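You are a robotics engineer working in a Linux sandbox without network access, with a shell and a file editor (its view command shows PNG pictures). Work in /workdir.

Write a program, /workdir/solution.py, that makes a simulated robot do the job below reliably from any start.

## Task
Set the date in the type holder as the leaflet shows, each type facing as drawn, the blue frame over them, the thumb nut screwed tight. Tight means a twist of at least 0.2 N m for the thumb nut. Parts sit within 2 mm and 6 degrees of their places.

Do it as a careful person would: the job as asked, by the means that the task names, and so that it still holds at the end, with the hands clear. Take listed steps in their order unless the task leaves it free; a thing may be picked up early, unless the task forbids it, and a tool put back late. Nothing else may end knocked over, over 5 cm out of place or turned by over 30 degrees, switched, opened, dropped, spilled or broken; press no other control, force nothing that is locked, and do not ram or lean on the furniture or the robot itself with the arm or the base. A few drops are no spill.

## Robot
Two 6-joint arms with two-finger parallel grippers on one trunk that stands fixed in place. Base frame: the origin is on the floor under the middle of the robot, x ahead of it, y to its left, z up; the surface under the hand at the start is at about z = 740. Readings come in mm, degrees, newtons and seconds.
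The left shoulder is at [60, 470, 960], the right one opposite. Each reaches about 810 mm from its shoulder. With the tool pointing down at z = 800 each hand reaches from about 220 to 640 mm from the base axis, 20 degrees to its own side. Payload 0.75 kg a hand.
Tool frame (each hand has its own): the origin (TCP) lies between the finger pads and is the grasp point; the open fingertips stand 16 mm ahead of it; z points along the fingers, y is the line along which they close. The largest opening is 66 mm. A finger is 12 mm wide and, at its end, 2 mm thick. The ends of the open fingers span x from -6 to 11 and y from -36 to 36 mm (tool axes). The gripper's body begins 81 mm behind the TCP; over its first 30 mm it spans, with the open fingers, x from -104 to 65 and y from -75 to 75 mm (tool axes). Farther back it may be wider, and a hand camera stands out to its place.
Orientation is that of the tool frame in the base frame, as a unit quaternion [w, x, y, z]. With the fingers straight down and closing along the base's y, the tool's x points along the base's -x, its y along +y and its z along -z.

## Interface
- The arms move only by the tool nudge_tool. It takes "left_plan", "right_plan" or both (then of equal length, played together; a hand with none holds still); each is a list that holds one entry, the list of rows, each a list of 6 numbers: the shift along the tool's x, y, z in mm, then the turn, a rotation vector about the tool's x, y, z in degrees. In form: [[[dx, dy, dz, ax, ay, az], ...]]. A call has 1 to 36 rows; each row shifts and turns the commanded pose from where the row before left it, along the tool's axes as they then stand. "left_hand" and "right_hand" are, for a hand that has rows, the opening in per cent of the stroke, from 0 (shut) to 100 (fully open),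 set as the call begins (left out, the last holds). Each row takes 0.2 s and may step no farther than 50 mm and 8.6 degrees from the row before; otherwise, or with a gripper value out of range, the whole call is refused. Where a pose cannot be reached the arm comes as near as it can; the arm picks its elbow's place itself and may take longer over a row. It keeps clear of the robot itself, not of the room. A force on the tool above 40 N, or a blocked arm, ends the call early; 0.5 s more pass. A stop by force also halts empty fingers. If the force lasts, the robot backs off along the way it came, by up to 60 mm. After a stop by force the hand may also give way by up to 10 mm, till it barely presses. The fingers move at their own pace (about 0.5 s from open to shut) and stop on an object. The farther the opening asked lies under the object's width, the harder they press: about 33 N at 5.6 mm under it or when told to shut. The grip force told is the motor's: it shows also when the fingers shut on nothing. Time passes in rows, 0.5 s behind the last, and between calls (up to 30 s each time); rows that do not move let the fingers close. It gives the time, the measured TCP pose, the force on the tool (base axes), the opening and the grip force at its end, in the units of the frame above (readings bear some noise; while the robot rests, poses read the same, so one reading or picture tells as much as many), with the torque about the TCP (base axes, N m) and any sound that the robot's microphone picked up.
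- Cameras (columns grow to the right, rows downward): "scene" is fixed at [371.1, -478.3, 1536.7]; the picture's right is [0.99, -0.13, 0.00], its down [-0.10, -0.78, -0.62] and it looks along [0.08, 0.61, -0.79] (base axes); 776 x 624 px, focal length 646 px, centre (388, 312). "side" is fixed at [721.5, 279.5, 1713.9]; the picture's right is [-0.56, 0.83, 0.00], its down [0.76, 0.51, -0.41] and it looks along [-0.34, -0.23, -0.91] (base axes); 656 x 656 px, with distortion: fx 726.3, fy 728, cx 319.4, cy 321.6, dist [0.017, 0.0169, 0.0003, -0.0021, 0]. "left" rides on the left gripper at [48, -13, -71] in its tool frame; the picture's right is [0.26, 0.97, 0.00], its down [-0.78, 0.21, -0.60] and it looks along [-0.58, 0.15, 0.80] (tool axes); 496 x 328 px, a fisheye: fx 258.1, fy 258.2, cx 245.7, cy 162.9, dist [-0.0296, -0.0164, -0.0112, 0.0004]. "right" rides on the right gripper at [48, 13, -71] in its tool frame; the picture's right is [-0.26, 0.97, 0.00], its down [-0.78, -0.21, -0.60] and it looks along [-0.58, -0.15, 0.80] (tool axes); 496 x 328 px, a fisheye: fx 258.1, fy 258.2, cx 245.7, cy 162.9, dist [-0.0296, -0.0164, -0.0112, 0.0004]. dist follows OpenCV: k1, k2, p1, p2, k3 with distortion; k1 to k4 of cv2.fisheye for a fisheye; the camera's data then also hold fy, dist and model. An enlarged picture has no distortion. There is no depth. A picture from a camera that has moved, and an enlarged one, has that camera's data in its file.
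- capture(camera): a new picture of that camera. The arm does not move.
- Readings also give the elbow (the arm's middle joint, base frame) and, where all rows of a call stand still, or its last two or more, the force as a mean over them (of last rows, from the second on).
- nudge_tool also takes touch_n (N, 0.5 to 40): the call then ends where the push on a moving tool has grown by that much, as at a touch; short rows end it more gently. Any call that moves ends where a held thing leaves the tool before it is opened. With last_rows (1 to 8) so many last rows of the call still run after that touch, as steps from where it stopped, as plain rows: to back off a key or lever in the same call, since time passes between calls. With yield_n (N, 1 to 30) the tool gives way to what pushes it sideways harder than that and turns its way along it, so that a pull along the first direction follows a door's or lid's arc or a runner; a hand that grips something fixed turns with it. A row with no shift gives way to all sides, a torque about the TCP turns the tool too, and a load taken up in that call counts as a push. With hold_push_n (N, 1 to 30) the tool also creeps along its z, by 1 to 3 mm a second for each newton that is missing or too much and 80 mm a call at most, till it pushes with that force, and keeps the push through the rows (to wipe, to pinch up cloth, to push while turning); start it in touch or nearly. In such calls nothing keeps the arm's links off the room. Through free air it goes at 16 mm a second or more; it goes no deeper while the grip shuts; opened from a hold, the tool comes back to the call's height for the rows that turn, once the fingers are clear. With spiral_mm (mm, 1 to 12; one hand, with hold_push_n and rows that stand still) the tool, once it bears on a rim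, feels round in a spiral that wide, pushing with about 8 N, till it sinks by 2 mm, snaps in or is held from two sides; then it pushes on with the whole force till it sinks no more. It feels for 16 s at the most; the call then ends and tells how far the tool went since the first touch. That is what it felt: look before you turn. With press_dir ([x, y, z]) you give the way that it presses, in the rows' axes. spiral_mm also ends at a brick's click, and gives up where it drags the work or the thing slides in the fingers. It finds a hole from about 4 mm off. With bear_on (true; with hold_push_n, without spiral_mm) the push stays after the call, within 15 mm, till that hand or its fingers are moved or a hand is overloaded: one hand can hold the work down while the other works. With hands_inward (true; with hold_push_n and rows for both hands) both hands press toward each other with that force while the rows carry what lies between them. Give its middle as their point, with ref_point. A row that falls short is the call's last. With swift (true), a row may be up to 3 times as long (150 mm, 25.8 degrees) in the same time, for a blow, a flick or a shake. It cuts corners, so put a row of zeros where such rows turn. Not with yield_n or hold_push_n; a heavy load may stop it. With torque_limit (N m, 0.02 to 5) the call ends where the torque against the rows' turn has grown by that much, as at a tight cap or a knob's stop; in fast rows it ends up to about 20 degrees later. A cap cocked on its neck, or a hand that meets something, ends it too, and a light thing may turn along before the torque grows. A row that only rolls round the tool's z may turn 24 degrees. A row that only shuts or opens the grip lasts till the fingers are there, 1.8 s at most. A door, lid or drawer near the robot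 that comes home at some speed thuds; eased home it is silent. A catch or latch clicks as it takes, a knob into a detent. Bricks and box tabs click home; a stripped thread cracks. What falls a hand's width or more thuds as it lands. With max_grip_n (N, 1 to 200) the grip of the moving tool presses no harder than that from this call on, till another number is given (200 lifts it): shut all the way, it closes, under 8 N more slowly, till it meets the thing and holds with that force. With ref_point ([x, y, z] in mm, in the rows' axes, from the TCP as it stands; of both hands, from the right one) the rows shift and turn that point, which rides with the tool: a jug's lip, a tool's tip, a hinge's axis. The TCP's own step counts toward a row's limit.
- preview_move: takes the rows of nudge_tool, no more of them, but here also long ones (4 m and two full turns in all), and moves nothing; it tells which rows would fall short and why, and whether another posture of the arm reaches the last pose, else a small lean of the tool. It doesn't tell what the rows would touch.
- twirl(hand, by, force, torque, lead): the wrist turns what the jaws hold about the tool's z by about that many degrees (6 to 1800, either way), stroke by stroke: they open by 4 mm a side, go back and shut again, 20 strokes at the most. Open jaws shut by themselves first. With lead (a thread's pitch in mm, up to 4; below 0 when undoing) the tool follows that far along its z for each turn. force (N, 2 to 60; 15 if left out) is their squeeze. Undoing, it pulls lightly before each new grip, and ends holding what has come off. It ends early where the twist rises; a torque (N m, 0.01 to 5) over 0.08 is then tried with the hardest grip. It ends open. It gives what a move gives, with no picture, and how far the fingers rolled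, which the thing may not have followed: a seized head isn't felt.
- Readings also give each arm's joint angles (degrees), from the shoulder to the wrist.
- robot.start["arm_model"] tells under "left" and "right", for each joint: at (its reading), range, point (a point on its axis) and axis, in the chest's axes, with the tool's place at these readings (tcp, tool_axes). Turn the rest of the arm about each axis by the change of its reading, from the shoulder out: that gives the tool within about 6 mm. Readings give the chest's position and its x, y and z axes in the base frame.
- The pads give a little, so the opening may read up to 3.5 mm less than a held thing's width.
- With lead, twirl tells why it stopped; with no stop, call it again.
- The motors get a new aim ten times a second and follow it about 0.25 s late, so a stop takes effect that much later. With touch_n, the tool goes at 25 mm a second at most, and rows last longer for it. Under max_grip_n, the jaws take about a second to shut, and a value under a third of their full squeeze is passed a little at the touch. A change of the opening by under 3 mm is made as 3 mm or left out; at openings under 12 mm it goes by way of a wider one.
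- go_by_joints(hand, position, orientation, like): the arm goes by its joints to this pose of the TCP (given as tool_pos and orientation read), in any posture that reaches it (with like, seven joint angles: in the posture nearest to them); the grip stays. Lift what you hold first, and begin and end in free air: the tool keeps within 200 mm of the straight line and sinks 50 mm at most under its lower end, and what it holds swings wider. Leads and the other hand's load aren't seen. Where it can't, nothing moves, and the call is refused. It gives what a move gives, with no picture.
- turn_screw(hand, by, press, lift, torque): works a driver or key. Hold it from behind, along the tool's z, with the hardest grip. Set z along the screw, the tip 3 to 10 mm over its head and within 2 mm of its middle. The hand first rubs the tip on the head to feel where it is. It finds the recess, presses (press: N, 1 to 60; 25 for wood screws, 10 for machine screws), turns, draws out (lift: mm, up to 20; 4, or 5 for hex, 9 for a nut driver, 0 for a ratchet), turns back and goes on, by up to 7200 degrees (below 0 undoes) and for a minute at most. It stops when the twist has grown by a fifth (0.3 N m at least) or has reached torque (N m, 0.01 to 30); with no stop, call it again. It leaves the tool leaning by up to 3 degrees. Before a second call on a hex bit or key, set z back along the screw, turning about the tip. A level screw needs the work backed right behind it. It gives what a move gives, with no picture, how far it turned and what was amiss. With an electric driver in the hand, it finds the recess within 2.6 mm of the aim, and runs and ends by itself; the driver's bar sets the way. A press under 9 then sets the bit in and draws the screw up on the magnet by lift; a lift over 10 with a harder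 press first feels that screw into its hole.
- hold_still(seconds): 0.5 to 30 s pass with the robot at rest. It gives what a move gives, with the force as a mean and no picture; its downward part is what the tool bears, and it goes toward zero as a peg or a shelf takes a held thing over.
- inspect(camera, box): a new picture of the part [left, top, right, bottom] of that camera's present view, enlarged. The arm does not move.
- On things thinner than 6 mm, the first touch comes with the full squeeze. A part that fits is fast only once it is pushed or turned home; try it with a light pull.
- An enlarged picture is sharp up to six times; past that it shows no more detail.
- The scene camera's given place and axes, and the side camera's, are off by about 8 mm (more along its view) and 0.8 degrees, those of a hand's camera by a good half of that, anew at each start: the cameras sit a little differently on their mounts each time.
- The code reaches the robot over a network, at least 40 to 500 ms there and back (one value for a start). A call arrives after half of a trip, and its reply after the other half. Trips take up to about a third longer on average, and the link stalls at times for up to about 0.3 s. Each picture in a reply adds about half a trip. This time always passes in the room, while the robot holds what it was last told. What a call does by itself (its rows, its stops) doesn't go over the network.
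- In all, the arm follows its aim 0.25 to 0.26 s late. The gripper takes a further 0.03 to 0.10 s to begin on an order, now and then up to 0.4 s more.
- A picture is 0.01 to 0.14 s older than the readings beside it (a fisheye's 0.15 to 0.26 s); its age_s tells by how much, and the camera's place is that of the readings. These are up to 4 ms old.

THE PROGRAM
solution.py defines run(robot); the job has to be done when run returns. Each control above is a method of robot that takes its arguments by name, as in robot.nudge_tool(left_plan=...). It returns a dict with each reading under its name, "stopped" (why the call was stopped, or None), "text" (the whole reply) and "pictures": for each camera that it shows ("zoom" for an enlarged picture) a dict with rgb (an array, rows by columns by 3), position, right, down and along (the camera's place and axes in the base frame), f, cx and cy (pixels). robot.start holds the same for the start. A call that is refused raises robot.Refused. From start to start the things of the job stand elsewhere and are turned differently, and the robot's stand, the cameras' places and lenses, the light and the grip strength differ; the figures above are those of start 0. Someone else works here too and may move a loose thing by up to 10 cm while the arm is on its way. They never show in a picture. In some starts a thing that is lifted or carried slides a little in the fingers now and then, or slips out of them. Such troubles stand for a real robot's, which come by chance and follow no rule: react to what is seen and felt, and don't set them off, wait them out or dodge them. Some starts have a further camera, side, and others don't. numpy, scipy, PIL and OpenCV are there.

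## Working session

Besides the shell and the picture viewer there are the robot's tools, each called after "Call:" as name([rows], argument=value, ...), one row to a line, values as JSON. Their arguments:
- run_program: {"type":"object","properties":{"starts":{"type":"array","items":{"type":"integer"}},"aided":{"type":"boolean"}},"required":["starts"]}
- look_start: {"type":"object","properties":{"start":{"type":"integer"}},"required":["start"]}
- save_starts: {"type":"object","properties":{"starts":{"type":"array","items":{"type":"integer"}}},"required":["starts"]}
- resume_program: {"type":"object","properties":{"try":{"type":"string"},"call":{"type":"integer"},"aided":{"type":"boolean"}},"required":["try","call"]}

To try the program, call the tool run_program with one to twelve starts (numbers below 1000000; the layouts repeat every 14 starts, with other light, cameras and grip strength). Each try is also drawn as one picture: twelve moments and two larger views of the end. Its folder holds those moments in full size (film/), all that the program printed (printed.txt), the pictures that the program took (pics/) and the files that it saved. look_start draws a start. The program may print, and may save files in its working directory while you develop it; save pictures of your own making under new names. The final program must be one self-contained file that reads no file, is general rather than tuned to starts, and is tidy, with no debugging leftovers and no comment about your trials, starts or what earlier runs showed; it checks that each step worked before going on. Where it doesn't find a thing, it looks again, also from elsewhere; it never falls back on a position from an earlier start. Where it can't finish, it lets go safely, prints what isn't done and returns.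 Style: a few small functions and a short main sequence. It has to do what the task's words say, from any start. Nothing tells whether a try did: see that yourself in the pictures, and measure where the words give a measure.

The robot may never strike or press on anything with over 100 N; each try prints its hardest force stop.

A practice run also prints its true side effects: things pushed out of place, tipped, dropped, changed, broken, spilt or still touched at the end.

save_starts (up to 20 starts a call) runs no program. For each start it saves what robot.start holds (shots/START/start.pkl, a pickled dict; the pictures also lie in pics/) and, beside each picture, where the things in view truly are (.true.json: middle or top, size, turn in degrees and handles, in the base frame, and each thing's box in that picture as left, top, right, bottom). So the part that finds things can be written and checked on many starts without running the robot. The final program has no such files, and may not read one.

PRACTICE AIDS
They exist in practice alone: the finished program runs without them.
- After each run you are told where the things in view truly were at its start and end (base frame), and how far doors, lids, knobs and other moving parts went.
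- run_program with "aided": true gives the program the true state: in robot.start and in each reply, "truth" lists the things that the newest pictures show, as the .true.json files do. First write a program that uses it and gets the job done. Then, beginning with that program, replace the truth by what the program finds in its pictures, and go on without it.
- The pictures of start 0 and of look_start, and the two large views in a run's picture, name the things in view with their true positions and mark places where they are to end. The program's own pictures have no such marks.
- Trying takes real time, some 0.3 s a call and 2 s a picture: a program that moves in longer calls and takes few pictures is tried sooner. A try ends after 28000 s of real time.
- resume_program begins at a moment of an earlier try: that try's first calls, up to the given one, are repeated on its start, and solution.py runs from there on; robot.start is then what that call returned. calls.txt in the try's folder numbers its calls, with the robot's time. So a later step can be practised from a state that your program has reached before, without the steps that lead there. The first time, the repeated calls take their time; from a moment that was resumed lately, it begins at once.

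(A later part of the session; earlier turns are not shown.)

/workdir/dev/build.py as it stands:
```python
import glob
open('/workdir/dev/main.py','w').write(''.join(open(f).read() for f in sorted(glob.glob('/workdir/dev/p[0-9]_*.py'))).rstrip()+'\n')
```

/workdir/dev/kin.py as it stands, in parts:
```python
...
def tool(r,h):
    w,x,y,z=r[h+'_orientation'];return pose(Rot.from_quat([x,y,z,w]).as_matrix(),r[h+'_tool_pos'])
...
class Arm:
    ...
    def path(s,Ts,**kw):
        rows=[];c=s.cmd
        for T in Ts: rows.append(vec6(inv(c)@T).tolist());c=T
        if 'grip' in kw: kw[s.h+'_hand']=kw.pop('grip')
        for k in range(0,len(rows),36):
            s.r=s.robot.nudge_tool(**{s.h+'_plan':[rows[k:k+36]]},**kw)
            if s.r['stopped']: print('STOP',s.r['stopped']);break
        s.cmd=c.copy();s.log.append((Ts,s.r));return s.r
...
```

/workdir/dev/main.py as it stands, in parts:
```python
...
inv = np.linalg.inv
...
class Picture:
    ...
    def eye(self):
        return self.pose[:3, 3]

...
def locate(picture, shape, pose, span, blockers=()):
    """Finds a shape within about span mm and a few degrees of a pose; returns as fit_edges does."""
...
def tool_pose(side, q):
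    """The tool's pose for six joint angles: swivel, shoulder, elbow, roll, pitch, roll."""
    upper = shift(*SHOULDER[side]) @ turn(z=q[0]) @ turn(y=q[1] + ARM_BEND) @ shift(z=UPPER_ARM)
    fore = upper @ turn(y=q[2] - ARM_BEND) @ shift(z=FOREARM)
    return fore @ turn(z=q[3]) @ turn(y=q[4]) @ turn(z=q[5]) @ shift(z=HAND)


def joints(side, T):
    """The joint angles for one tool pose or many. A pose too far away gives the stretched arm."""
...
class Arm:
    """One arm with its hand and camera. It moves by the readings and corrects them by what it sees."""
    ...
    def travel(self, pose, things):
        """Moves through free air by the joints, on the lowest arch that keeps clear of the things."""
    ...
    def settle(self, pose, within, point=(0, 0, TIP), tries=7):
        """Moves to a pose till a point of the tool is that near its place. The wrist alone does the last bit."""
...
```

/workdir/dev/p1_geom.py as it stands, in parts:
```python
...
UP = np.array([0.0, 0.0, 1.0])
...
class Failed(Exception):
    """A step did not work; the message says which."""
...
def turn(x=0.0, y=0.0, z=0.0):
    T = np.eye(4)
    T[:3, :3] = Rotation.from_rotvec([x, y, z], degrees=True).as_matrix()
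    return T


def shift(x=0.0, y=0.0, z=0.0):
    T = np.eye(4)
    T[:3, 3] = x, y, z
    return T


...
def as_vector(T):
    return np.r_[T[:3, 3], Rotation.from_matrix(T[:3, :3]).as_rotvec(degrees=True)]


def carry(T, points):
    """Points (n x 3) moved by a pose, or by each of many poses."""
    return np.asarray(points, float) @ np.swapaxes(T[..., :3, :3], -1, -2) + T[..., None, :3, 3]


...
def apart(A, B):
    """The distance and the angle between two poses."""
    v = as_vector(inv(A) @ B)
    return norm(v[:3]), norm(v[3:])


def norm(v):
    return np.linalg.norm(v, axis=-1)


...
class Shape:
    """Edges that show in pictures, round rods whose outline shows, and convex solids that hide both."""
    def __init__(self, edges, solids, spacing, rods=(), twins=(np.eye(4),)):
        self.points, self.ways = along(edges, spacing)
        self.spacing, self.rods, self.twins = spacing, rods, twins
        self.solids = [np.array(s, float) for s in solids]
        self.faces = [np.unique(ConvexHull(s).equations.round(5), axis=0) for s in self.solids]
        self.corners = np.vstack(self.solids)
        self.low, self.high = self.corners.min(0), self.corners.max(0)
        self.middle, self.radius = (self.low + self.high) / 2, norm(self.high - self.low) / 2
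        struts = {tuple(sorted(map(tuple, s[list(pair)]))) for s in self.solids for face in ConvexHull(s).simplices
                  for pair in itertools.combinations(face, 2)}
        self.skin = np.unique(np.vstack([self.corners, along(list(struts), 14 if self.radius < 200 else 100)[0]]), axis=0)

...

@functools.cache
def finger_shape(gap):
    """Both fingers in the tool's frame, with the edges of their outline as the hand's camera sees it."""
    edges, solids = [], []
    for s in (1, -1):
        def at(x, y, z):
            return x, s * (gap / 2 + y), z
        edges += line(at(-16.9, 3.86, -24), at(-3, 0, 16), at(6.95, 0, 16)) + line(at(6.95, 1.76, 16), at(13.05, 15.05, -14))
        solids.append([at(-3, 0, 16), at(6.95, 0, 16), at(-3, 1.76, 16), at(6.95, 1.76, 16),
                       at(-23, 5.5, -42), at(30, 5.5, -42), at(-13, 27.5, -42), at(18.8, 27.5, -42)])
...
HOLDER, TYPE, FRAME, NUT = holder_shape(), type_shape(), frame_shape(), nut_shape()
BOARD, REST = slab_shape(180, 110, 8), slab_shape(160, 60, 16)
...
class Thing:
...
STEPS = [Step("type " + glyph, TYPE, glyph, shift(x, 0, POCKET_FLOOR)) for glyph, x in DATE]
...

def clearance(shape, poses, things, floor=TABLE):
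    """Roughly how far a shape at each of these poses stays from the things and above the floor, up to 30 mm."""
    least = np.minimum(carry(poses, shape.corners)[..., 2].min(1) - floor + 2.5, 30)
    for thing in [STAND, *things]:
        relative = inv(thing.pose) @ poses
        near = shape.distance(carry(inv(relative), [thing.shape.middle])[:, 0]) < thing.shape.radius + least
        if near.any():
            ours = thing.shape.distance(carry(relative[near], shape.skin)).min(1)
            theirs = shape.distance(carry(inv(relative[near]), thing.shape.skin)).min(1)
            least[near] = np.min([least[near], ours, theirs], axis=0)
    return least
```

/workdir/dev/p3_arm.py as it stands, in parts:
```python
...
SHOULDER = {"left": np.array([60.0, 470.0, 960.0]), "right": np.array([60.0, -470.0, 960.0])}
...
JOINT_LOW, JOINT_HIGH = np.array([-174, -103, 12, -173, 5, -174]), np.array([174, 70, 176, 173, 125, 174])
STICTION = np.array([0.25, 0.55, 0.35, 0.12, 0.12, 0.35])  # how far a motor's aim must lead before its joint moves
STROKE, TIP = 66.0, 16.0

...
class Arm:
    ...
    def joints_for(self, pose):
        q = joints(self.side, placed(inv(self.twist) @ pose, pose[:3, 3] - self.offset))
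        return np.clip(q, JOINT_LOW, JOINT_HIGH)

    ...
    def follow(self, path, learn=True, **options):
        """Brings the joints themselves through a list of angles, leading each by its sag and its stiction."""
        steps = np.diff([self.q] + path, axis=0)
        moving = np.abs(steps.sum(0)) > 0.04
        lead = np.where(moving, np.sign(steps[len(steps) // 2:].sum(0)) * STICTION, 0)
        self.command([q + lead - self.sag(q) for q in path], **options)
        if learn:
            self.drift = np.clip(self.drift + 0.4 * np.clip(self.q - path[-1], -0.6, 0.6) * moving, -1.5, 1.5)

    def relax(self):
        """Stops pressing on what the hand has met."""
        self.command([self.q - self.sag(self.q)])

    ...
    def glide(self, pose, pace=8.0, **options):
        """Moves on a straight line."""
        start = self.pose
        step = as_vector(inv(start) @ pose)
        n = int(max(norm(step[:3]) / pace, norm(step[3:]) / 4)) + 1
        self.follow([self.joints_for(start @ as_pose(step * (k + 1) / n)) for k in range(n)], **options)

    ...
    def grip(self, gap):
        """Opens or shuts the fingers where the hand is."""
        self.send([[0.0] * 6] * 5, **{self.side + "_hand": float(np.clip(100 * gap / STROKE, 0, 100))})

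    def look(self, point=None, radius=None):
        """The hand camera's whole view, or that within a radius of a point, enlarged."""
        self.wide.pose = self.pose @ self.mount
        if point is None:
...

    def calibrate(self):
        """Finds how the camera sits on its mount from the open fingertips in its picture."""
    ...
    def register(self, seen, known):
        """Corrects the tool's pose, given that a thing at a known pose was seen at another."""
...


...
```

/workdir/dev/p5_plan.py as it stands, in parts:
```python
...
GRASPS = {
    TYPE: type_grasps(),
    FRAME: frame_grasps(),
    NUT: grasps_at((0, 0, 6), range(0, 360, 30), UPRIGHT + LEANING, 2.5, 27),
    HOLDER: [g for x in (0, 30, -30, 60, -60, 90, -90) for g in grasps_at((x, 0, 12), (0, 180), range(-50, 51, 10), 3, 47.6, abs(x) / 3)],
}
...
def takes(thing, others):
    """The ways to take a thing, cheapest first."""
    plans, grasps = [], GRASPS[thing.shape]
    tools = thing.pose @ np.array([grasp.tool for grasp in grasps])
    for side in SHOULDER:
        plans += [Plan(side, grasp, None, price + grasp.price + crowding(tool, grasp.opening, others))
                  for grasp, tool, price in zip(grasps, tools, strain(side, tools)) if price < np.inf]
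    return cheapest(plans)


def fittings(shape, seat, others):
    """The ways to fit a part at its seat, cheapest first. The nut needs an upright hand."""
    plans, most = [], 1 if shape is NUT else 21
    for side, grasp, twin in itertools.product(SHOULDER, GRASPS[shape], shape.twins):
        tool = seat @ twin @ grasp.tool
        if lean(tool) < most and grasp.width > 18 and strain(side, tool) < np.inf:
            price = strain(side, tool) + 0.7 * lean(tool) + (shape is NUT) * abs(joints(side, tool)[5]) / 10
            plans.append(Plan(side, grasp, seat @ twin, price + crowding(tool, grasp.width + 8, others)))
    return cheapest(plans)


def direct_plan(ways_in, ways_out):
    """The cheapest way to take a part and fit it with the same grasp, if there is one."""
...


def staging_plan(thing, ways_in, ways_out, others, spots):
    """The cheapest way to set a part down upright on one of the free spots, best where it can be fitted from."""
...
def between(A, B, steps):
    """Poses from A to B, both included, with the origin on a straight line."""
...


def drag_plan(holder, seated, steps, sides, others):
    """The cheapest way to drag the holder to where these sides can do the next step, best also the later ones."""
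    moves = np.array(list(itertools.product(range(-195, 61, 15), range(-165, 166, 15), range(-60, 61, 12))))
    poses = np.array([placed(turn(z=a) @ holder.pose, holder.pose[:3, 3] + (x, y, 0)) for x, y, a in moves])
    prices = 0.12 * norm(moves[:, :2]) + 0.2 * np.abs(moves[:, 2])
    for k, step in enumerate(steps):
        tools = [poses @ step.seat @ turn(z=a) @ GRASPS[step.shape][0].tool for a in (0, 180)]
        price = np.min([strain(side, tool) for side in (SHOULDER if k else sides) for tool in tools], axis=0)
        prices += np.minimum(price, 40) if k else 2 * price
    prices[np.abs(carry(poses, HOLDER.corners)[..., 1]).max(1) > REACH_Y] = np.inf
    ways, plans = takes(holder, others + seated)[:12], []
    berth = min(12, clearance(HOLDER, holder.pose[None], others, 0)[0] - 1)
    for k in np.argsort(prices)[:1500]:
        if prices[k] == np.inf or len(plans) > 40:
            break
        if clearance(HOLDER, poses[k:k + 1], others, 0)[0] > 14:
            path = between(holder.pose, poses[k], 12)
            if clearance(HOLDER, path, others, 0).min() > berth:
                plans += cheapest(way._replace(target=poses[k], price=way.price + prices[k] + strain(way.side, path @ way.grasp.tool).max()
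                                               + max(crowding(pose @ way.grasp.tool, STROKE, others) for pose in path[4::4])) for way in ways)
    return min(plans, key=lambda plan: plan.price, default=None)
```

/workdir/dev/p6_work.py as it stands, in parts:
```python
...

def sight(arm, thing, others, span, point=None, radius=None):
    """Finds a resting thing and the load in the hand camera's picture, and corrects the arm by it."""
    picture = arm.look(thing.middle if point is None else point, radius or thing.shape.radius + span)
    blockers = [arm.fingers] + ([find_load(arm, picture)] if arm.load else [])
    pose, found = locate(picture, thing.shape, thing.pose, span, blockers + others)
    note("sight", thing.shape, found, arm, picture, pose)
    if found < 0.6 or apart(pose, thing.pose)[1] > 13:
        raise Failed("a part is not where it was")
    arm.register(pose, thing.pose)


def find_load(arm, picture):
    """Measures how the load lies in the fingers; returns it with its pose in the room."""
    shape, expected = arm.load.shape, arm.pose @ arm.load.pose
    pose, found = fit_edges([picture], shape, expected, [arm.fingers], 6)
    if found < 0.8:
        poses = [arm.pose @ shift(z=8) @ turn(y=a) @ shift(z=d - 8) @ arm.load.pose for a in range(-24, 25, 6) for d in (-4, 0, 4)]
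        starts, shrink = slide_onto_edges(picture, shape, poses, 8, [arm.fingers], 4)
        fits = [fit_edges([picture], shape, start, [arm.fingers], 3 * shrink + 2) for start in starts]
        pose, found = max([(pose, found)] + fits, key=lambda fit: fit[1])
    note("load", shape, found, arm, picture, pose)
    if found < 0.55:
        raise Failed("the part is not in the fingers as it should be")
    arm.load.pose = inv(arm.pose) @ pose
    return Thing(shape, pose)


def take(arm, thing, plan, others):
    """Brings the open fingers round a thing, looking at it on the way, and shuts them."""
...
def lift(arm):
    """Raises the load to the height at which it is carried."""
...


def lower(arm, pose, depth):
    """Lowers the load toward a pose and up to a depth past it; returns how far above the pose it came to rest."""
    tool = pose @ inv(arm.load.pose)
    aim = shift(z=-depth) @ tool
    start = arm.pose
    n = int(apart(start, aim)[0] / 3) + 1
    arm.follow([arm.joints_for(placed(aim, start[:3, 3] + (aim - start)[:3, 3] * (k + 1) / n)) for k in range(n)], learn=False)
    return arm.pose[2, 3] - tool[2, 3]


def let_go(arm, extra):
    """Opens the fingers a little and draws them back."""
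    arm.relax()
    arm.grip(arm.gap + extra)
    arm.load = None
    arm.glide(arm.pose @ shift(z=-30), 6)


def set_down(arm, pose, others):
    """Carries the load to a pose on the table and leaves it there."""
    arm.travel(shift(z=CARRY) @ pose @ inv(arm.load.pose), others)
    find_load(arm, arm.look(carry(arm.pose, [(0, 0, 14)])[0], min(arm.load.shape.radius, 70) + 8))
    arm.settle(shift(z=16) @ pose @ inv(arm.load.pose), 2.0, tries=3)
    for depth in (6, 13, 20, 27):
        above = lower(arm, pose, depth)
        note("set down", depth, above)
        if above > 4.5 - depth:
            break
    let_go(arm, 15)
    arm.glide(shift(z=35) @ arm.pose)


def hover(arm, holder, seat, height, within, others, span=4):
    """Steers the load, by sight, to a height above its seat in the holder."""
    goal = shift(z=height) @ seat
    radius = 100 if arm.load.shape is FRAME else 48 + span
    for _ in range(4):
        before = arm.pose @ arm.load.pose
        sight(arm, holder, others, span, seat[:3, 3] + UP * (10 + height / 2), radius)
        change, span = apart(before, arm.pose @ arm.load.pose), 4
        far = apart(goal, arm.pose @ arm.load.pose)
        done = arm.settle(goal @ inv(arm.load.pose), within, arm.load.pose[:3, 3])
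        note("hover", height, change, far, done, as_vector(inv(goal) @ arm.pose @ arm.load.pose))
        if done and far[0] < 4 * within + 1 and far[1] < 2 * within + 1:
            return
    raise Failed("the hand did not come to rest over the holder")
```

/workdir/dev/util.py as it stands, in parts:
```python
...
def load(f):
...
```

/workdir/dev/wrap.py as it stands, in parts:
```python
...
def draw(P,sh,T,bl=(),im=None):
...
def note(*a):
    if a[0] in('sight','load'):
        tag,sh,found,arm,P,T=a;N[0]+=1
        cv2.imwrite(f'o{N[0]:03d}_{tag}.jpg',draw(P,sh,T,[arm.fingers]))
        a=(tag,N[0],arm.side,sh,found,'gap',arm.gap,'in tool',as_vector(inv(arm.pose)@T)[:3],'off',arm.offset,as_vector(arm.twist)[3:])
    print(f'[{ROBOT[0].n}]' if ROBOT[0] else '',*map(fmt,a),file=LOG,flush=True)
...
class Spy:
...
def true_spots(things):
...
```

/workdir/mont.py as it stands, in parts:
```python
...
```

View /workdir/v/a.png

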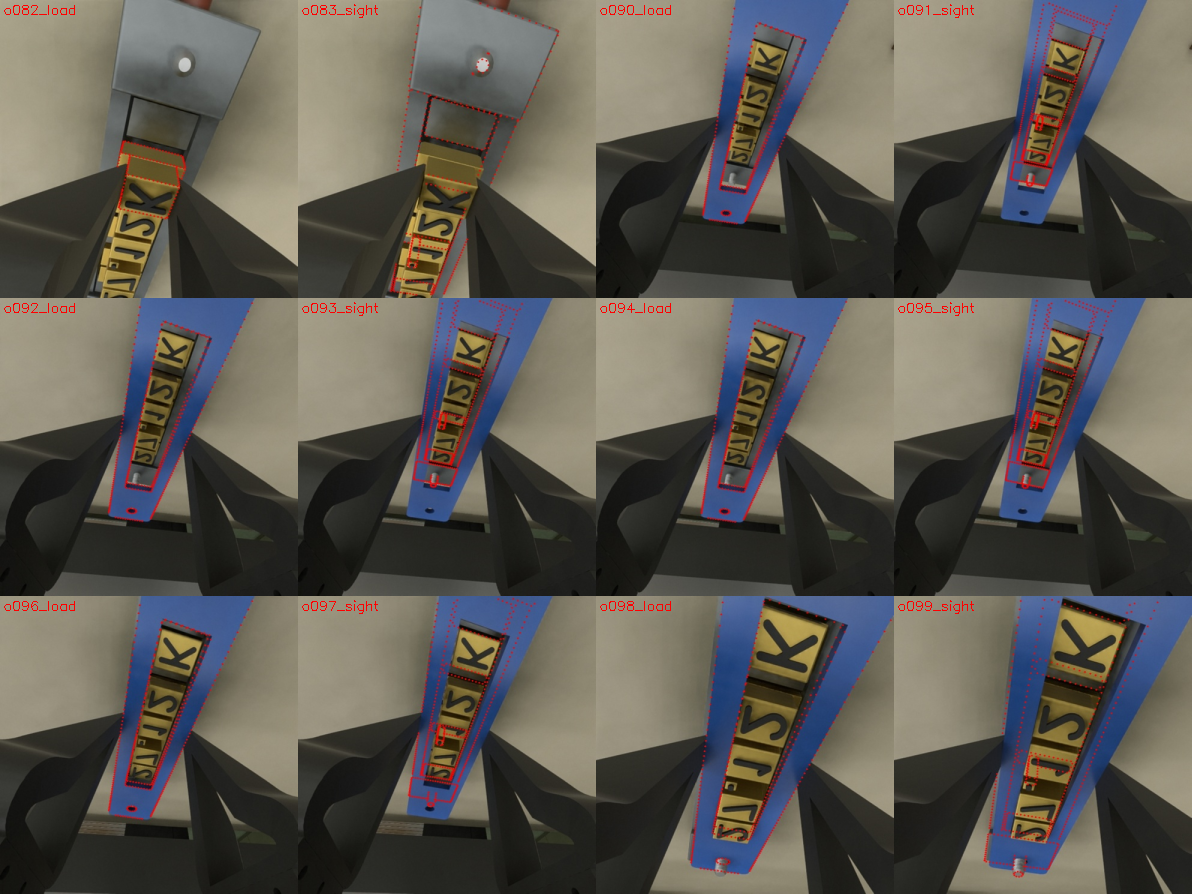

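```bash
cd /workdir/dev; cat >> wrap.py <<'E'
_follow=Arm.follow
def follow(s,path,learn=True,**o):
    q0=s.q;d=s.drift.copy();_follow(s,path,learn,**o)
    with open('follow.txt','a') as f: print(ROBOT[0].n,int(s.side=='left'),int(learn),len(path),*np.r_[q0,path[-1],joints(s.side,s.aim),s.q,d].round(3),file=f)
Arm.follow=follow
E
cat > ../solution.py <<'E'
import sys;sys.path.insert(0,'/workdir/dev')
from wrap import *
def run(robot):
    robot=Spy(robot);rng=np.random.default_rng(0)
    a=Arm(robot,'right');a.travel(tool_pose('right',np.array([60,-50,140,0,90,0.])),[])
    a=Arm(robot,'left')
    for p,yaw in (((380,60,830),0),((420,150,830),150),((350,300,830),60),((450,40,830),-30),((300,0,830),-90)):
        T=shift(*p)@turn(z=yaw)@turn(y=180);a.travel(T,[])
        for k in range(4):
            T=shift(*rng.normal(0,1.5,2),-10*(k%2)+5)@T;n=robot.n
            ok=a.settle(T,0.6,(0,0,33),tries=8);note('settle',ok,robot.n-n,as_vector(inv(T)@a.pose))
E
```

```text
(no output)
```

Call:
run_program(starts=[0], aided=true)

```text
start 0: the program ran to its end; ended at 99 s after 81 calls; force stops 0; side effects: none; picture: runs/017_start0/film.png
truly, at the start (base frame, mm): type holder middle [415.0, 55.0, 761.0], turned 174.0 degrees; figure one type middle [605.0, -212.0, 755.0], turned -118.0 degrees; letter kay type middle [422.0, -40.0, 755.0], turned 62.0 degrees; figure two type middle [591.0, -92.0, 755.0], turned 170.0 degrees; figure seven type middle [472.0, 137.0, 755.0], turned 54.0 degrees; figure two type middle [335.0, -227.0, 755.0], turned -83.0 degrees; blue clamp frame middle [455.0, 361.0, 758.0], turned -74.0 degrees; thumb nut middle [604.0, 59.0, 746.0], turned -75.0 degrees; figure five type middle [476.0, -76.0,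 763.0], turned -90.0 degrees; frame rest middle [455.0, 361.0, 748.0], turned -74.0 degrees; type board middle [505.0, -145.0, 744.0], turned -90.0 degrees; figure three type middle [534.0, -145.0, 763.0], turned -90.0 degrees
truly, at the end (base frame, mm): type holder middle [415.0, 55.0, 761.0], turned 174.0 degrees; figure one type middle [605.0, -212.0, 755.0], turned -118.0 degrees; letter kay type middle [422.0, -40.0, 755.0], turned 62.0 degrees; figure two type middle [591.0, -92.0, 755.0], turned 170.0 degrees; figure seven type middle [472.0, 137.0, 755.0], turned 54.0 degrees; figure two type middle [335.0, -227.0, 755.0], turned -83.0 degrees; blue clamp frame middle [455.0, 361.0, 758.0], turned -74.0 degrees; thumb nut middle [604.0, 59.0, 746.0], turned -75.0 degrees; figure five type middle [476.0, -76.0, 763.0], turned -90.0 degrees; type board middle [505.0, -145.0, 744.0], turned -90.0 degrees; figure three type middle [534.0, -145.0, 763.0], turned -90.0 degrees; frame rest middle [455.0, 361.0, 748.0], turned -74.0 degrees
```

```bash
cd /workdir/runs/017_start0; cut -c1-90 log.txt; python3 - <<'E'
import numpy as np
np.set_printoptions(precision=2,suppress=True,linewidth=200,sign=' ',floatmode='fixed')
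D=np.loadtxt('follow.txt')
for r in D[1:34]:
    q0,t,aim,q,d=r[4:].reshape(5,6)
    print(int(r[0]),int(r[3]),'want',(t-q0)[:5].clip(-9,9),'aim',(aim-t)[:5],'err',(q-t))
E
```

```text
[7] settle True 3 [-0.   0.2  1.2  0.  -0.   0.1]
[11] settle True 4 [-0.5 -0.2 -1.  -0.  -0.1 -0.1]
[13] settle True 2 [-0.5  0.2  0.8 -0.  -0.  -0.2]
[14] settle True 1 [ 0.4  0.5 -0.9  0.2 -0.1 -0.1]
[22] settle True 6 [ 0.3  0.  -0.2  0.1  0.1  0. ]
[27] settle True 5 [ 0.3  0.4 -1.  -0.1  0.1  0. ]
[31] settle True 4 [ 0.3  0.1  0.6 -0.2  0.3  0. ]
[39] settle False 8 [ 0.2 -0.5 -0.6  0.1  0.2 -0.3]
[42] settle True 1 [ 0.1 -0.3  0.3  0.1 -0.1 -0.1]
[46] settle True 4 [-0.1 -0.   0.8  0.1 -0.1 -0. ]
[54] settle False 8 [-0.5  1.   0.8 -0.3 -0.2  0.1]
[55] settle True 1 [ 0.2  0.  -0.8  0.  -0.   0.1]
[58] settle True 2 [-0.3  0.1  0.  -0.   0.4  0. ]
[62] settle True 4 [-0.4 -0.2  1.   0.2 -0.1  0. ]
[65] settle True 3 [-0.3  0.1 -1.2  0.1 -0.  -0.2]
[67] settle True 2 [-0.6  0.1 -0.3  0.3  0.2  0. ]
[74] settle True 6 [-0.  -0.2  0.3  0.1  0.1  0. ]
[77] settle True 3 [ 0.2 -0.1 -1.2 -0.2  0.   0. ]
[79] settle True 2 [-0.   0.1  0.8 -0.1  0.1  0.2]
[81] settle True 2 [-0.1  0.4 -0.3  0.1 -0.2 -0.3]
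4 16 want [-2.54  9.00 -9.00  0.10 -9.00] aim [-0.25 -0.55 -0.83  0.12 -0.12] err [ 0.09  0.07 -0.08  0.03  0.43  0.08]
5 1 want [-0.09 -0.43 -0.28 -0.03  0.29] aim [-0.29 -1.68 -0.80 -0.01 -0.05] err [-0.18  0.42 -0.05  0.03  0.04 -0.19]
6 1 want [ 0.18 -0.42  0.05 -0.03 -0.04] aim [ 0.28 -1.85 -0.08 -0.01 -0.19] err [-0.12  0.15  0.09 -0.02 -0.08 -0.00]
7 1 want [ 0.12 -0.15 -0.09  0.02  0.08] aim [ 0.34 -1.91 -0.82 -0.01 -0.07] err [ 0.01  0.07  0.12  0.00 -0.19  0.13]
8 1 want [ 0.08  0.44 -0.03  0.00 -0.40] aim [ 0.33 -0.84 -0.51 -0.01 -0.23] err [-0.03 -0.20  0.07  0.08  0.22 -0.06]
9 1 want [ 0.03  0.20 -0.07 -0.08 -0.22] aim [ 0.09 -0.76 -0.86 -0.13 -0.32] err [-0.03 -0.08  0.00  0.06 -0.41 -0.05]
10 1 want [ 0.00  0.00  0.00 -0.00  0.46] aim [ 0.09 -1.28 -0.51 -0.04  0.08] err [ 0.02  0.05 -0.17  0.04  0.07 -0.11]
11 1 want [ 0.00  0.00  0.00 -0.09  0.14] aim [ 0.09 -1.28 -0.51 -0.16  0.06] err [-0.00 -0.03  0.05  0.09 -0.17 -0.15]
12 1 want [-0.03 -0.55  0.20 -0.10  0.42] aim [ 0.09 -1.82 -0.17 -0.19  0.12] err [ 0.09  0.21 -0.06 -0.29  0.06  0.54]
13 1 want [-0.09 -0.21  0.06  0.29 -0.06] aim [-0.16 -1.91 -0.14  0.16 -0.14] err [ 0.05  0.09 -0.00  0.00 -0.09 -0.18]
14 1 want [ 0.21  0.34  0.23  0.00 -0.57] aim [ 0.32 -0.84 -0.14  0.04 -0.11] err [ 0.02 -0.37  0.51 -0.06 -0.39 -0.08]
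16 47 want [ 9.00 -6.68  9.00  0.06 -5.65] aim [ 0.31 -1.71 -0.32  0.16  0.05] err [ 0.09  0.31 -0.54  0.12  0.29  0.16]
17 1 want [-0.34 -0.69  0.16 -0.12  0.48] aim [-0.22 -1.83 -0.11 -0.12  0.18] err [-0.09  0.15  0.06  0.06 -0.05 -0.57]
18 1 want [ 0.09 -0.15 -0.06 -0.06  0.05] aim [ 0.31 -1.89 -0.83 -0.15  0.20] err [-0.02  0.06 -0.09 -0.12  0.23  0.16]
19 1 want [ 0.00  0.00  0.00  0.16 -0.13] aim [ 0.07 -1.36 -0.45  0.14 -0.14] err [-0.05 -0.07  0.10  0.20 -0.52 -0.23]
20 1 want [ 0.00  0.00  0.00 -0.08  0.40] aim [ 0.07 -1.36 -0.45 -0.18  0.31] err [-0.02  0.02 -0.04 -0.04 -0.18  0.27]
21 1 want [ 0.00  0.00  0.00  0.08  0.23] aim [ 0.07 -1.36 -0.45  0.08  0.38] err [ 0.04  0.01 -0.03 -0.09  0.57  0.21]
22 1 want [ 0.00  0.00  0.00 -0.01 -0.52] aim [ 0.07 -1.37 -0.45 -0.01 -0.09] err [-0.02 -0.01  0.00  0.07 -0.08 -0.04]
23 1 want [-0.01  0.33  0.52 -0.17 -0.81] aim [ 0.07 -0.81 -0.09 -0.13 -0.05] err [ 0.04 -0.28 -0.21 -0.06  0.08  0.08]
24 1 want [-0.04  0.28  0.21  0.06 -0.08] aim [ 0.07 -0.70 -0.01  0.13 -0.09] err [ 0.02 -0.23 -0.01  0.06 -0.12 -0.10]
25 1 want [-0.02  0.23  0.01 -0.06  0.12] aim [ 0.07 -0.61 -0.35 -0.13  0.20] err [ 0.02 -0.18  0.02  0.18 -0.15 -0.04]
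26 1 want [-0.02  0.18 -0.02 -0.18  0.15] aim [ 0.07 -0.54 -0.35 -0.20  0.26] err [ 0.02 -0.05 -0.10 -0.12  0.36  0.10]
27 1 want [ 0.00  0.00  0.00  0.06 -0.16] aim [ 0.07 -1.07 -0.36  0.08 -0.12] err [-0.04 -0.07  0.10 -0.00 -0.23 -0.02]
28 1 want [-0.30 -0.75  0.50  0.06  0.41] aim [-0.18 -1.61 -0.01  0.09  0.21] err [ 0.12  0.37 -0.21 -0.01  0.36  0.03]
29 1 want [-0.12 -0.37  0.21  0.01 -0.36] aim [-0.23 -1.76  0.08 -0.03 -0.17] err [ 0.13  0.04  0.22  0.00 -0.27  0.04]
30 1 want [-0.13 -0.04 -0.22  0.00  0.27] aim [-0.28 -1.77 -0.71 -0.03  0.18] err [-0.01 -0.01  0.21  0.05  0.21 -0.02]
31 1 want [ 0.00  0.00  0.00 -0.02 -0.54] aim [-0.03 -1.22 -0.45 -0.03 -0.15] err [ 0.05 -0.07  0.06 -0.14 -0.17  0.13]
32 1 want [-0.28  0.44  0.16  0.11 -0.29] aim [-0.28 -0.67 -0.09  0.09 -0.08] err [ 0.07 -0.30  0.05  0.01 -0.26  0.08]
33 1 want [-0.07  0.30 -0.05 -0.01  0.26] aim [-0.30 -0.55 -0.81 -0.04  0.27] err [ 0.09 -0.16  0.23 -0.12  0.14  0.16]
34 1 want [ 0.00  0.00  0.00 -0.08 -0.39] aim [-0.09 -1.03 -0.55 -0.15 -0.03] err [-0.03  0.01 -0.02 -0.08 -0.07 -0.08]
35 1 want [ 0.00  0.00  0.00  0.16  0.08] aim [-0.09 -1.03 -0.55  0.12  0.24] err [-0.05  0.01 -0.02  0.01  0.39 -0.15]
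36 1 want [ 0.00  0.00  0.00  0.12 -0.37] aim [-0.09 -1.04 -0.55  0.12 -0.16] err [ 0.02  0.05 -0.08  0.13 -0.26  0.08]
37 1 want [ 0.00  0.00  0.00 -0.17  0.36] aim [-0.09 -1.03 -0.55 -0.17  0.18] err [ 0.06 -0.06  0.08 -0.37  0.02  0.04]
```

```bash
cd /workdir/dev; python3 - <<'E'
from main import *
np.set_printoptions(precision=2,suppress=True,linewidth=200,sign=' ',floatmode='fixed')
D=np.loadtxt('../runs/017_start0/follow.txt');X=[]
for p,r in zip(D[1:],D[2:]):
    q0,t,aim,q,d=r[4:].reshape(5,6);pa=p[4:].reshape(5,6)[2]
    if abs(t-q0)[:3].max()<.01:
        P=lambda q:tool_pose('left',q)[:3,3]
        Rz=turn(z=q[0])[:3,:3]
        dp=(P(q)-P(q0))@Rz; da=(P(np.r_[q0[:3],aim[3:]])-P(np.r_[q0[:3],pa[3:]]))@Rz; w=(P(t)-P(q0))@Rz
        X.append(np.r_[w,da,dp,(aim-pa)[:3]]);print(X[-1])
X=np.array(X)
for k in (0,1): print(k,np.polyfit(X[:,3+k],X[:,6+k],1),np.std(X[:,6+k]-X[:,3+k]),np.std(X[:,6+k]-X[:,k]))
E
```

```text
[-1.59 -0.01 -0.01 -1.57  0.51 -0.01 -1.03  0.30  0.31 -0.03 -0.60  0.35]
[-0.50 -0.28 -0.00 -0.64 -0.55  0.00 -0.14 -0.02 -0.00  0.02  0.05 -0.17]
[ 0.45  0.49 -0.00  0.80  1.01 -0.00  1.81  0.68  0.10 -0.26  0.59  0.30]
[-1.40 -0.26 -0.01 -1.16 -0.63  0.00 -0.60 -0.54 -0.01 -0.05 -0.07  0.10]
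[-0.79  0.26 -0.00 -0.41  0.93  0.00 -2.60  0.35  0.11 -0.02  0.02 -0.04]
[ 1.82 -0.04 -0.01  1.48 -0.58 -0.01  2.12  0.03  0.10  0.04  0.00 -0.03]
[ 0.56  0.19 -0.00  0.65  0.71 -0.00  0.91 -0.11  0.10  0.02 -0.58 -0.10]
[ 1.89 -0.07 -0.00  2.30  0.09 -0.00  2.26 -0.11  0.30  0.24  0.55  0.48]
[ 1.37 -0.25  0.00  1.92 -0.98  0.00  1.67 -0.79  0.00  0.30 -0.64  0.48]
[-0.29  0.49 -0.00 -0.99  1.06 -0.00 -1.56  0.07 -0.01 -0.03  0.01 -0.01]
[ 1.28  0.36 -0.00  1.29  0.37  0.00  2.59  0.88  0.00 -0.05  0.01 -0.02]
[-1.27 -0.50 -0.01 -1.57 -0.99 -0.00 -1.67 -1.13  0.11  0.02  0.05 -0.08]
[ 0.37  0.70 -0.00  1.18  0.75  0.00  0.56 -0.03 -0.01  0.06 -0.06  0.08]
[-0.17  0.70 -0.00 -1.08  0.39 -0.00 -0.02  1.21  0.20 -0.02  0.04 -0.07]
[-0.62  0.44 -0.00 -1.06  0.80  0.00 -1.81  0.92 -1.00 -0.26 -0.56 -0.34]
[ 1.18 -0.49 -0.00  1.75 -0.75 -0.01  2.97 -0.93 -0.10 -0.01  0.13  0.06]
[-1.77  0.41 -0.01 -1.61  0.88  0.01 -1.74  0.61  0.20 -0.04  0.04 -0.03]
[ 1.64  0.91 -0.01  1.92  1.26 -0.01  2.94  1.12  0.30 -0.31  0.64  0.38]
[-1.27 -0.15 -0.00 -1.61 -0.87  0.01 -1.69 -0.86 -0.10  0.07 -0.01 -0.06]
[ 0.37  0.68 -0.00  1.30  0.99 -0.01  0.83  1.75 -0.00 -0.04 -0.04  0.10]
[-0.44 -1.10 -0.01 -1.13 -0.95  0.00 -1.35 -0.66 -0.00 -0.03  0.03 -0.04]
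[ 0.93 -0.39 -0.00  1.11 -0.32 -0.01  1.71 -0.97  0.00  0.05  0.02 -0.03]
[-0.79  0.59 -0.00 -1.14  0.83  0.01 -1.32  1.08  0.10  0.01 -0.00  0.00]
[ 0.51 -0.51 -0.00  1.09 -0.78 -0.01 -0.50  0.06  0.00 -0.01 -0.03  0.02]
[ 0.82 -0.44 -0.00  1.01 -1.33 -0.00  1.08 -0.30 -0.21  0.29 -0.54  0.30]
[ 0.95 -0.13 -0.00  0.76 -0.74 -0.00  1.20 -0.01  1.00  0.28  0.62  0.20]
[-0.22 -1.51  0.00 -1.70 -2.14  0.00  0.21 -1.41 -0.20  0.33  0.16 -0.59]
[ 0.48 -0.24 -0.00  0.19 -0.50 -0.00  2.69  0.20  0.90  0.01  0.66  0.27]
[-2.16 -0.46 -0.01 -2.20 -0.11  0.01 -3.18 -0.51 -0.10 -0.02 -0.01 -0.16]
[ 1.01  0.06 -0.01  1.28  0.37 -0.01  0.85 -0.10 -0.09  0.01  0.00  0.01]
0 [ 1.07  0.16] 0.9559409491108546 0.914570854126047
1 [ 0.68  0.05] 0.5563056964130504 0.4381148773387434
```

```bash
cd /workdir/dev; python3 - <<'E'
s=open('p1_geom.py').read()
s=s.replace("        self.spacing, self.rods, self.twins = spacing, rods, twins","        self.edges, self.spacing, self.rods, self.twins = np.array(edges, float), spacing, rods, twins")
s=s.replace('''def clearance(''','''@functools.cache
def assembly(done):
    """The holder with the parts of that many steps in it."""
    parts = [(HOLDER, np.eye(4))] + [(step.shape, step.seat) for step in STEPS[:done] if step.shape is not NUT]
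    edges = np.vstack([carry(pose, shape.edges) for shape, pose in parts])
    return Shape(edges, [carry(pose, solid) for shape, pose in parts for solid in shape.solids], 2.0, HOLDER.rods)


def clearance(''')
open('p1_geom.py','w').write(s)
s=open('p3_arm.py').read()
s=s.replace("[0.25, 0.55, 0.35, 0.12, 0.12, 0.35]","[0.27, 0.65, 0.35, 0.05, 0.0, 0.35]")
s=s.replace("self.drift + 0.4 * np.clip","self.drift + LEARNING * np.clip")
s=s.replace("STROKE, TIP =","LEARNING = np.array([0.3, 0.4, 0.3, 0.1, 0.1, 0.2])  # the share of a joint's miss that is taken to last\nSTROKE, TIP =")
open('p3_arm.py','w').write(s)
s=open('p5_plan.py').read()
s=s.replace("plans, grasps = [], GRASPS[thing.shape]","plans, grasps = [], GRASPS.get(thing.shape, GRASPS[HOLDER])")
s=s.replace("def drag_plan(holder, seated, steps","def drag_plan(holder, steps").replace("others + seated","others")
s=s.replace("(shape is NUT) * abs(joints(side, tool)[5]) / 10","(shape is NUT) * (abs(joints(side, tool)[5]) / 15 + 30 * abs(tool[:3, 0] @ seat[:3, 1]))")
open('p5_plan.py','w').write(s)
s=open('p6_work.py').read()
a=s.index('def sight(');b=s.index('def find_load')
s=s[:a]+'''def sight(arm, thing, others, span, point, radius):
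    """Finds a resting thing and the load in the hand camera's picture, and corrects the arm by it."""
    picture = arm.look(point, radius)
    blockers = [arm.fingers] + ([find_load(arm, picture)] if arm.load else [])
    pose, found = locate(picture, thing.shape, thing.pose, span, blockers + others)
    note("sight", thing.shape, found, arm, picture, pose, blockers)
    if found < 0.6 or apart(pose, thing.pose)[1] > 13:
        raise Failed("a part is not where it was")
    arm.register(pose, thing.pose)


'''+s[b:]
s=s.replace('note("load", shape, found, arm, picture, pose)','note("load", shape, found, arm, picture, pose, [arm.fingers])')
a=s.index('def lower(');b=s.index('def let_go')
s=s[:a]+'''def lower(arm, pose):
    """Lowers the load slowly toward a pose; returns where its origin came to rest."""
    path = between(arm.pose, pose @ inv(arm.load.pose), int(apart(arm.pose @ arm.load.pose, pose)[0] / 2.5) + 1)
    arm.follow([arm.joints_for(tool) for tool in path[1:]], learn=False)
    return (arm.pose @ arm.load.pose)[:3, 3]


'''+s[b:]
a=s.index('    for depth in (6');b=s.index('    let_go(arm, 15)')
s=s[:a]+'''    for depth in (7, 14, 21, 28):
        above = lower(arm, shift(z=-depth) @ pose)[2] - pose[2, 3]
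        note("set down", depth, above)
        if above > 4.5 - depth:
            break
'''+s[b:]
a=s.index('def hover(')
s=s[:a]+'''def hover(arm, holder, seat, height, within, span=4):
    """Steers the load, by sight, to a height above its seat in the holder."""
    goal = shift(z=height) @ seat
    for _ in range(4):
        before = arm.pose @ arm.load.pose
        sight(arm, holder, [], span, seat[:3, 3] + UP * (10 + height / 2), (75 if arm.load.shape is FRAME else 46) + span)
        miss = as_vector(inv(goal) @ arm.pose @ arm.load.pose)
        arm.settle(goal @ inv(arm.load.pose), within, arm.load.pose[:3, 3], 5)
        note("hover", height, miss, as_vector(inv(goal) @ arm.pose @ arm.load.pose))
        if span < 10 and norm(miss[:3]) < 4 * within + 1 and norm(miss[3:]) < 2 * within + 1:
            return
        span = 4
    raise Failed("the hand did not come to rest over the holder")


def press_home(arm, seat):
    """Lowers the load into its seat step by step, shifting it aside where it catches. Tells whether it got there."""
    miss, aside = (arm.pose @ arm.load.pose)[:3, 3] - seat[:3, 3], np.zeros(2)
    for _ in range(9):
        before, miss = miss, lower(arm, shift(*aside, max(miss[2] - 7.5, -5)) @ seat) - seat[:3, 3]
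        caught = miss[2] > before[2] - 2.5
        note("press", miss, aside, as_vector(inv(seat) @ arm.pose @ arm.load.pose)[3:])
        if miss[2] < (4 if caught else 1):
            return True
        if caught:
            aside = np.clip(0.6 * aside - miss[:2], -2.5, 2.5)
    return False


def fit(arm, holder, seat, others):
    """Carries the load to the holder and lowers it into its seat."""
    entry = {TYPE: 14, FRAME: 21, NUT: 4}[arm.load.shape]
    arm.travel(shift(z=entry + 34) @ seat @ inv(arm.load.pose), others)
    hover(arm, holder, seat, entry + 22, 1.3, 30)
    for _ in range(3):
        hover(arm, holder, seat, entry, 0.7)
        if press_home(arm, seat):
            return
        arm.glide(shift(z=entry + 3) @ seat @ inv(arm.load.pose), 4)
    raise Failed("the part did not go into its seat")


'''
open('p6_work.py','w').write(s)
s=open('wrap.py').read()
s=s.replace("tag,sh,found,arm,P,T=a;","tag,sh,found,arm,P,T,bl=a;").replace("draw(P,sh,T,[arm.fingers])","draw(P,sh,T,bl)")
s+='''
def resumed(robot,s):
    st=dict(robot.start);p=pickle.load(open(f'/workdir/shots/{s}/start.pkl','rb'));st['pictures']=p['pictures'];now=dict(st)
    robot.start=p;A={k:Arm(robot,k) for k in SHOULDER}
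    for a in A.values(): a.reply=now
    return A
def park(a,things):
    a.twist=np.eye(4);a.offset=np.zeros(3)
    a.travel(tool_pose(a.side,np.array([80 if a.side=='right' else -80,-30,135,0,75,0.])),things)
'''
open('wrap.py','w').write(s)
E
python3 build.py
cat > ../solution.py <<'E'
import sys;sys.path.insert(0,'/workdir/dev')
from wrap import *
def run(robot):
    robot=Spy(robot);A=resumed(robot,0);a=A['left'];a.grip(66);a.calibrate()
    holder=Thing(assembly(5),shift(415,55,740)@turn(z=174)@shift(32.5))
    frame=Thing(FRAME,shift(455,361,756)@turn(z=-74));rest=Thing(REST,shift(455,361,740)@turn(z=-74))
    nut=Thing(NUT,shift(604,59,740)@turn(z=-75))
    board=Thing(BOARD,shift(505,-145,740)@turn(z=-90))
    others=[holder,rest,board]
    plan=direct_plan(takes(frame,others),fittings(FRAME,holder.pose@STEPS[5].seat,others))
    take(a,frame,plan,others);lift(a);fit(a,holder,plan.target,others);let_go(a,8);holder.shape=assembly(6)
    sight(a,holder,[],4,holder.middle,90);a.glide(shift(z=40)@a.pose)
    wo=fittings(NUT,holder.pose@STEPS[6].seat,others)
    plan=staging_plan(nut,takes(nut,others),wo,others,true_spots(others))
    take(a,nut,plan,others);lift(a);set_down(a,plan.target,others);nut.pose=plan.target
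    plan=direct_plan(takes(nut,others),wo)
    take(a,nut,plan,others);lift(a);fit(a,holder,plan.target,others)
    a.relax();note('before',a.q,as_vector(a.reading))
    for k in range(1):
        a.reply=robot.twirl(hand=a.side,by=720,force=15,torque=0.3,lead=1.25);note('after',a.q,as_vector(a.reading))
        a.look(plan.target[:3,3],40)
E
```

```text
(no output)
```

Call:
resume_program(try="016_start0", call=310, aided=true)

```text
start 0: the program ran to its end; ended at 735 s after 94 calls; force stops 0; side effects: date nut is still touched; picture: runs/018_start0/film.png
truly, at the start (base frame, mm): type holder middle [415.0, 55.0, 761.0], turned 174.0 degrees; figure one type middle [605.0, -212.0, 755.0], turned -118.0 degrees; letter kay type middle [422.0, -40.0, 755.0], turned 62.0 degrees; figure two type middle [591.0, -92.0, 755.0], turned 170.0 degrees; figure seven type middle [472.0, 137.0, 755.0], turned 54.0 degrees; figure two type middle [335.0, -227.0, 755.0], turned -83.0 degrees; blue clamp frame middle [455.0, 361.0, 758.0], turned -74.0 degrees; thumb nut middle [604.0, 59.0, 746.0], turned -75.0 degrees; figure five type middle [476.0, -76.0, 763.0], turned -90.0 degrees; frame rest middle [455.0, 361.0, 748.0], turned -74.0 degrees; type board middle [505.0, -145.0, 744.0], turned -90.0 degrees; figure three type middle [534.0, -145.0, 763.0], turned -90.0 degrees
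truly, at the end (base frame, mm): type holder middle [415.0, 55.0, 761.0], turned 174.0 degrees; figure one type middle [383.0, 58.0, 767.0], turned 174.0 degrees; letter kay type middle [427.0, 53.0, 767.0], turned 174.0 degrees; figure two type middle [338.0, 62.0, 767.0], turned 174.0 degrees; figure seven type middle [357.0, 61.0, 767.0], turned 174.0 degrees; figure two type middle [402.0, 56.0, 767.0], turned 174.0 degrees; blue clamp frame middle [383.0, 57.0, 768.0], turned 174.0 degrees; thumb nut middle [295.0, 67.0, 783.0], turned 178.0 degrees; figure five type middle [476.0, -76.0, 763.0], turned -90.0 degrees; type board middle [505.0, -145.0, 744.0], turned -90.0 degrees; figure three type middle [534.0, -145.0, 763.0], turned -90.0 degrees; frame rest middle [455.0, 361.0, 748.0], turned -74.0 degrees
```

```bash
cd /workdir/runs/018_start0; cut -c1-150 log.txt | grep -v "^\S* load"; grep twirl log.txt;  python3 ../../mont.py ../../v/a.png 4 0.6 $(ls o*sight.jpg | tail -3) $(ls pics/*.png | tail -1)
```

```text
[6] sight 1 left FRAME 1.00 gap 65.90 in tool [-6.   2.8 82.7] off [0. 0. 0.] [0. 0. 0.]
[8] sight 2 left FRAME 0.92 gap 65.90 in tool [ 0.4  1.9 42.6] off [ 4.2  4.7 -0.4] [ 0.2  4.3 -2. ]
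[12] sight 3 left FRAME 0.93 gap 56.10 in tool [ 2.2  0.3 20.5] off [-0.9  3.4 -0.6] [ 1.3  0.6 -1.9]
[14] grip 41.20 41.40 [-0.5 -0.1 -0.4  0.2  0.1  0.3]
[17] sight 5 left shape 0.91 gap 41.20 in tool [-4.7  3.3 91.3] off [-0.5  3.2  0.1] [ 1.4  1.4 -2.1]
[18] hover 43 [-4.7 -2.6  8.1 -0.5  1.4  1. ] [-0.2  0.8  1.9  0.1 -0.  -0.2]
[19] sight 7 left shape 0.90 gap 41.20 in tool [ 0.8  0.3 86. ] off [ 3.7  5.1 -4.5] [ 1.6 -0.1 -1.3]
[23] hover 43 [-0.7  1.9  2.7 -1.8  0.2 -0.3] [ 0.   0.6  0.3  0.1  0.1 -0. ]
[24] sight 9 left shape 0.90 gap 41.20 in tool [ 2.8 -0.9 82.8] off [ 3.9  3.5 -3.7] [ 3.3 -0.6 -1.4]
[27] hover 21 [ 0.7  0.4 21.4  0.3 -0.2 -0.1] [-0.3 -0.   0.4 -0.  -0.1 -0. ]
[28] sight 11 left shape 0.84 gap 41.20 in tool [ 1.9 -0.4 61.5] off [ 3.4  3.9 -4.6] [ 2.9 -0.2 -1.5]
[28] hover 21 [-0.2 -0.2  0.1  0.7 -0.2 -0.2] [-0.2 -0.2  0.1  0.7 -0.2 -0.2]
[29] press [ 0.3 -1.2 14.4] [0. 0.] [ 0.2 -0.1 -0.3]
[30] press [-0.1 -0.9  7.7] [0. 0.] [ 0.2  0.  -0.2]
[31] press [-0.7 -0.2  0.7] [0. 0.] [ 0.  -0.1 -0.2]
[35] sight 12 left shape 0.91 gap 49.10 in tool [ 1.8  0.4 69.4] off [ 3.4  4.2 -4.8] [ 2.3  0.  -1.7]
[41] sight 13 left NUT 0.74 gap 49.10 in tool [-11.3  -8.5  83.6] off [ 3.2  4.2 -4.2] [ 2.7 -0.8 -1.5]
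[43] sight 14 left NUT 0.69 gap 49.10 in tool [-2.1  0.6 46. ] off [-0.1 -3.3 -4.3] [ 2.8 -0.3 -1.4]
[47] sight 15 left NUT 0.73 gap 42.00 in tool [-2.4  0.9 22.1] off [-0.3 -2.2 -4.4] [ 1.9 -0.1 -1.6]
[49] grip 25.60 27 [ 2.8 -0.   0.3 -0.   0.1  0.4]
[54] set down 7 -2.00
[62] sight 17 left NUT 0.83 gap 49.60 in tool [-1.8  2.4 94. ] off [-0.2 -1.1 -4.3] [ 2.5  0.  -1.5]
[64] sight 18 left NUT 0.68 gap 49.60 in tool [ 0.8  0.4 49.4] off [ 0.5  4.3 -3.1] [ 1.5 -0.3 -0.9]
[68] sight 19 left NUT 0.78 gap 41.60 in tool [ 3.4  1.6 22.9] off [ 1.5  3.5 -1.7] [ 2.5  0.1 -1.3]
[74] grip 25.80 27 [-0.2 -0.3 -0.7  0.2 -0.1  0.1]
[78] sight 21 left shape 0.87 gap 25.80 in tool [-84.8  -0.1 101.3] off [ 1.6  3.9 -2.2] [ 2.6  0.5 -1.5]
[80] hover 26 [ 2.4 -0.1 12.1  0.1 -0.6 -0.2] [-0.3  0.4  0.8 -0.  -0.   0. ]
[81] sight 23 left shape 0.87 gap 25.80 in tool [-87.7   0.5  89.3] off [ 1.   4.5 -3.7] [ 2.5 -0.1 -1.5]
[81] hover 26 [-0.5  0.7  0.6 -1.  -0.8 -0.2] [-0.5  0.7  0.6 -1.  -0.8 -0.2]
[82] sight 25 left shape 0.87 gap 25.80 in tool [-87.4   1.   89.3] off [ 0.8  4.8 -4.4] [ 2.6 -0.5 -1.6]
[87] hover 4 [-0.5  0.3 22.7 -1.  -0.8 -0.2] [ 0.2 -0.6 -0.3 -0.4 -0.   0.3]
[88] sight 27 left shape 0.90 gap 25.80 in tool [-87.2  -0.2  64.8] off [ 1.   4.6 -4.3] [ 2.4 -0.5 -1.6]
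[90] hover 4 [ 0.7  0.   0.3  0.8 -0.8  0.3] [ 0.   0.2 -0.4 -0.  -0.1 -0.3]
[91] press [-0.4 -0.2 -3.6] [0. 0.] [ 0.1  0.1 -0.1]
[92] before [-58.7  33.9  91.6  -4.2  52.1 -51.5] [ 294.5   62.5  802.    -7.3 -178.4    6.1]
    twirl time_s: 735.0 | left_tool_pos: [294.2, 58.4, 791.1] | left_orientation: [0.026, 0.895, -0.446, 0.005] | left_contact_force: [1.1, 0.9, 1.0] 
[93] after [-59.4  35.8  90.4  -2.8  51.7 175.2] [294.2  58.4 791.1 158.4 -79.    0.9]
    twirl time_s: 735.0 | left_tool_pos: [294.2, 58.4, 791.1] | left_orientation: [0.026, 0.895, -0.446, 0.005] | left_contact_force: [1.1, 0.9, 1.0] | left_mean force: [1.81, -0.59, 2.68] | left_ft_torque: [-0.16, -0.03, -0.02] | left_finger_gap: 25.4 | left_grip_force: 33.7 | left_joint angles: [59.4, 36.0, 0.0, 90.3, 2.8, 51.7, -175.4] | left_elbow: [173.9, 277.0, 1168.0] | right_tool_pos: [110.6, -378.0, 1001.5] | right_orientation: [0.005, -0.503, 0.864, 0.004] | right_contact_force: [-0.7, 0.4, -0.6] | right_mean force: [0.1, 0.02, 0.17] | right_ft_torque: [-0.01, 0.0, 0.0] | right_finger_gap: 34.0 | right_grip_force: 0.0 | right_
```

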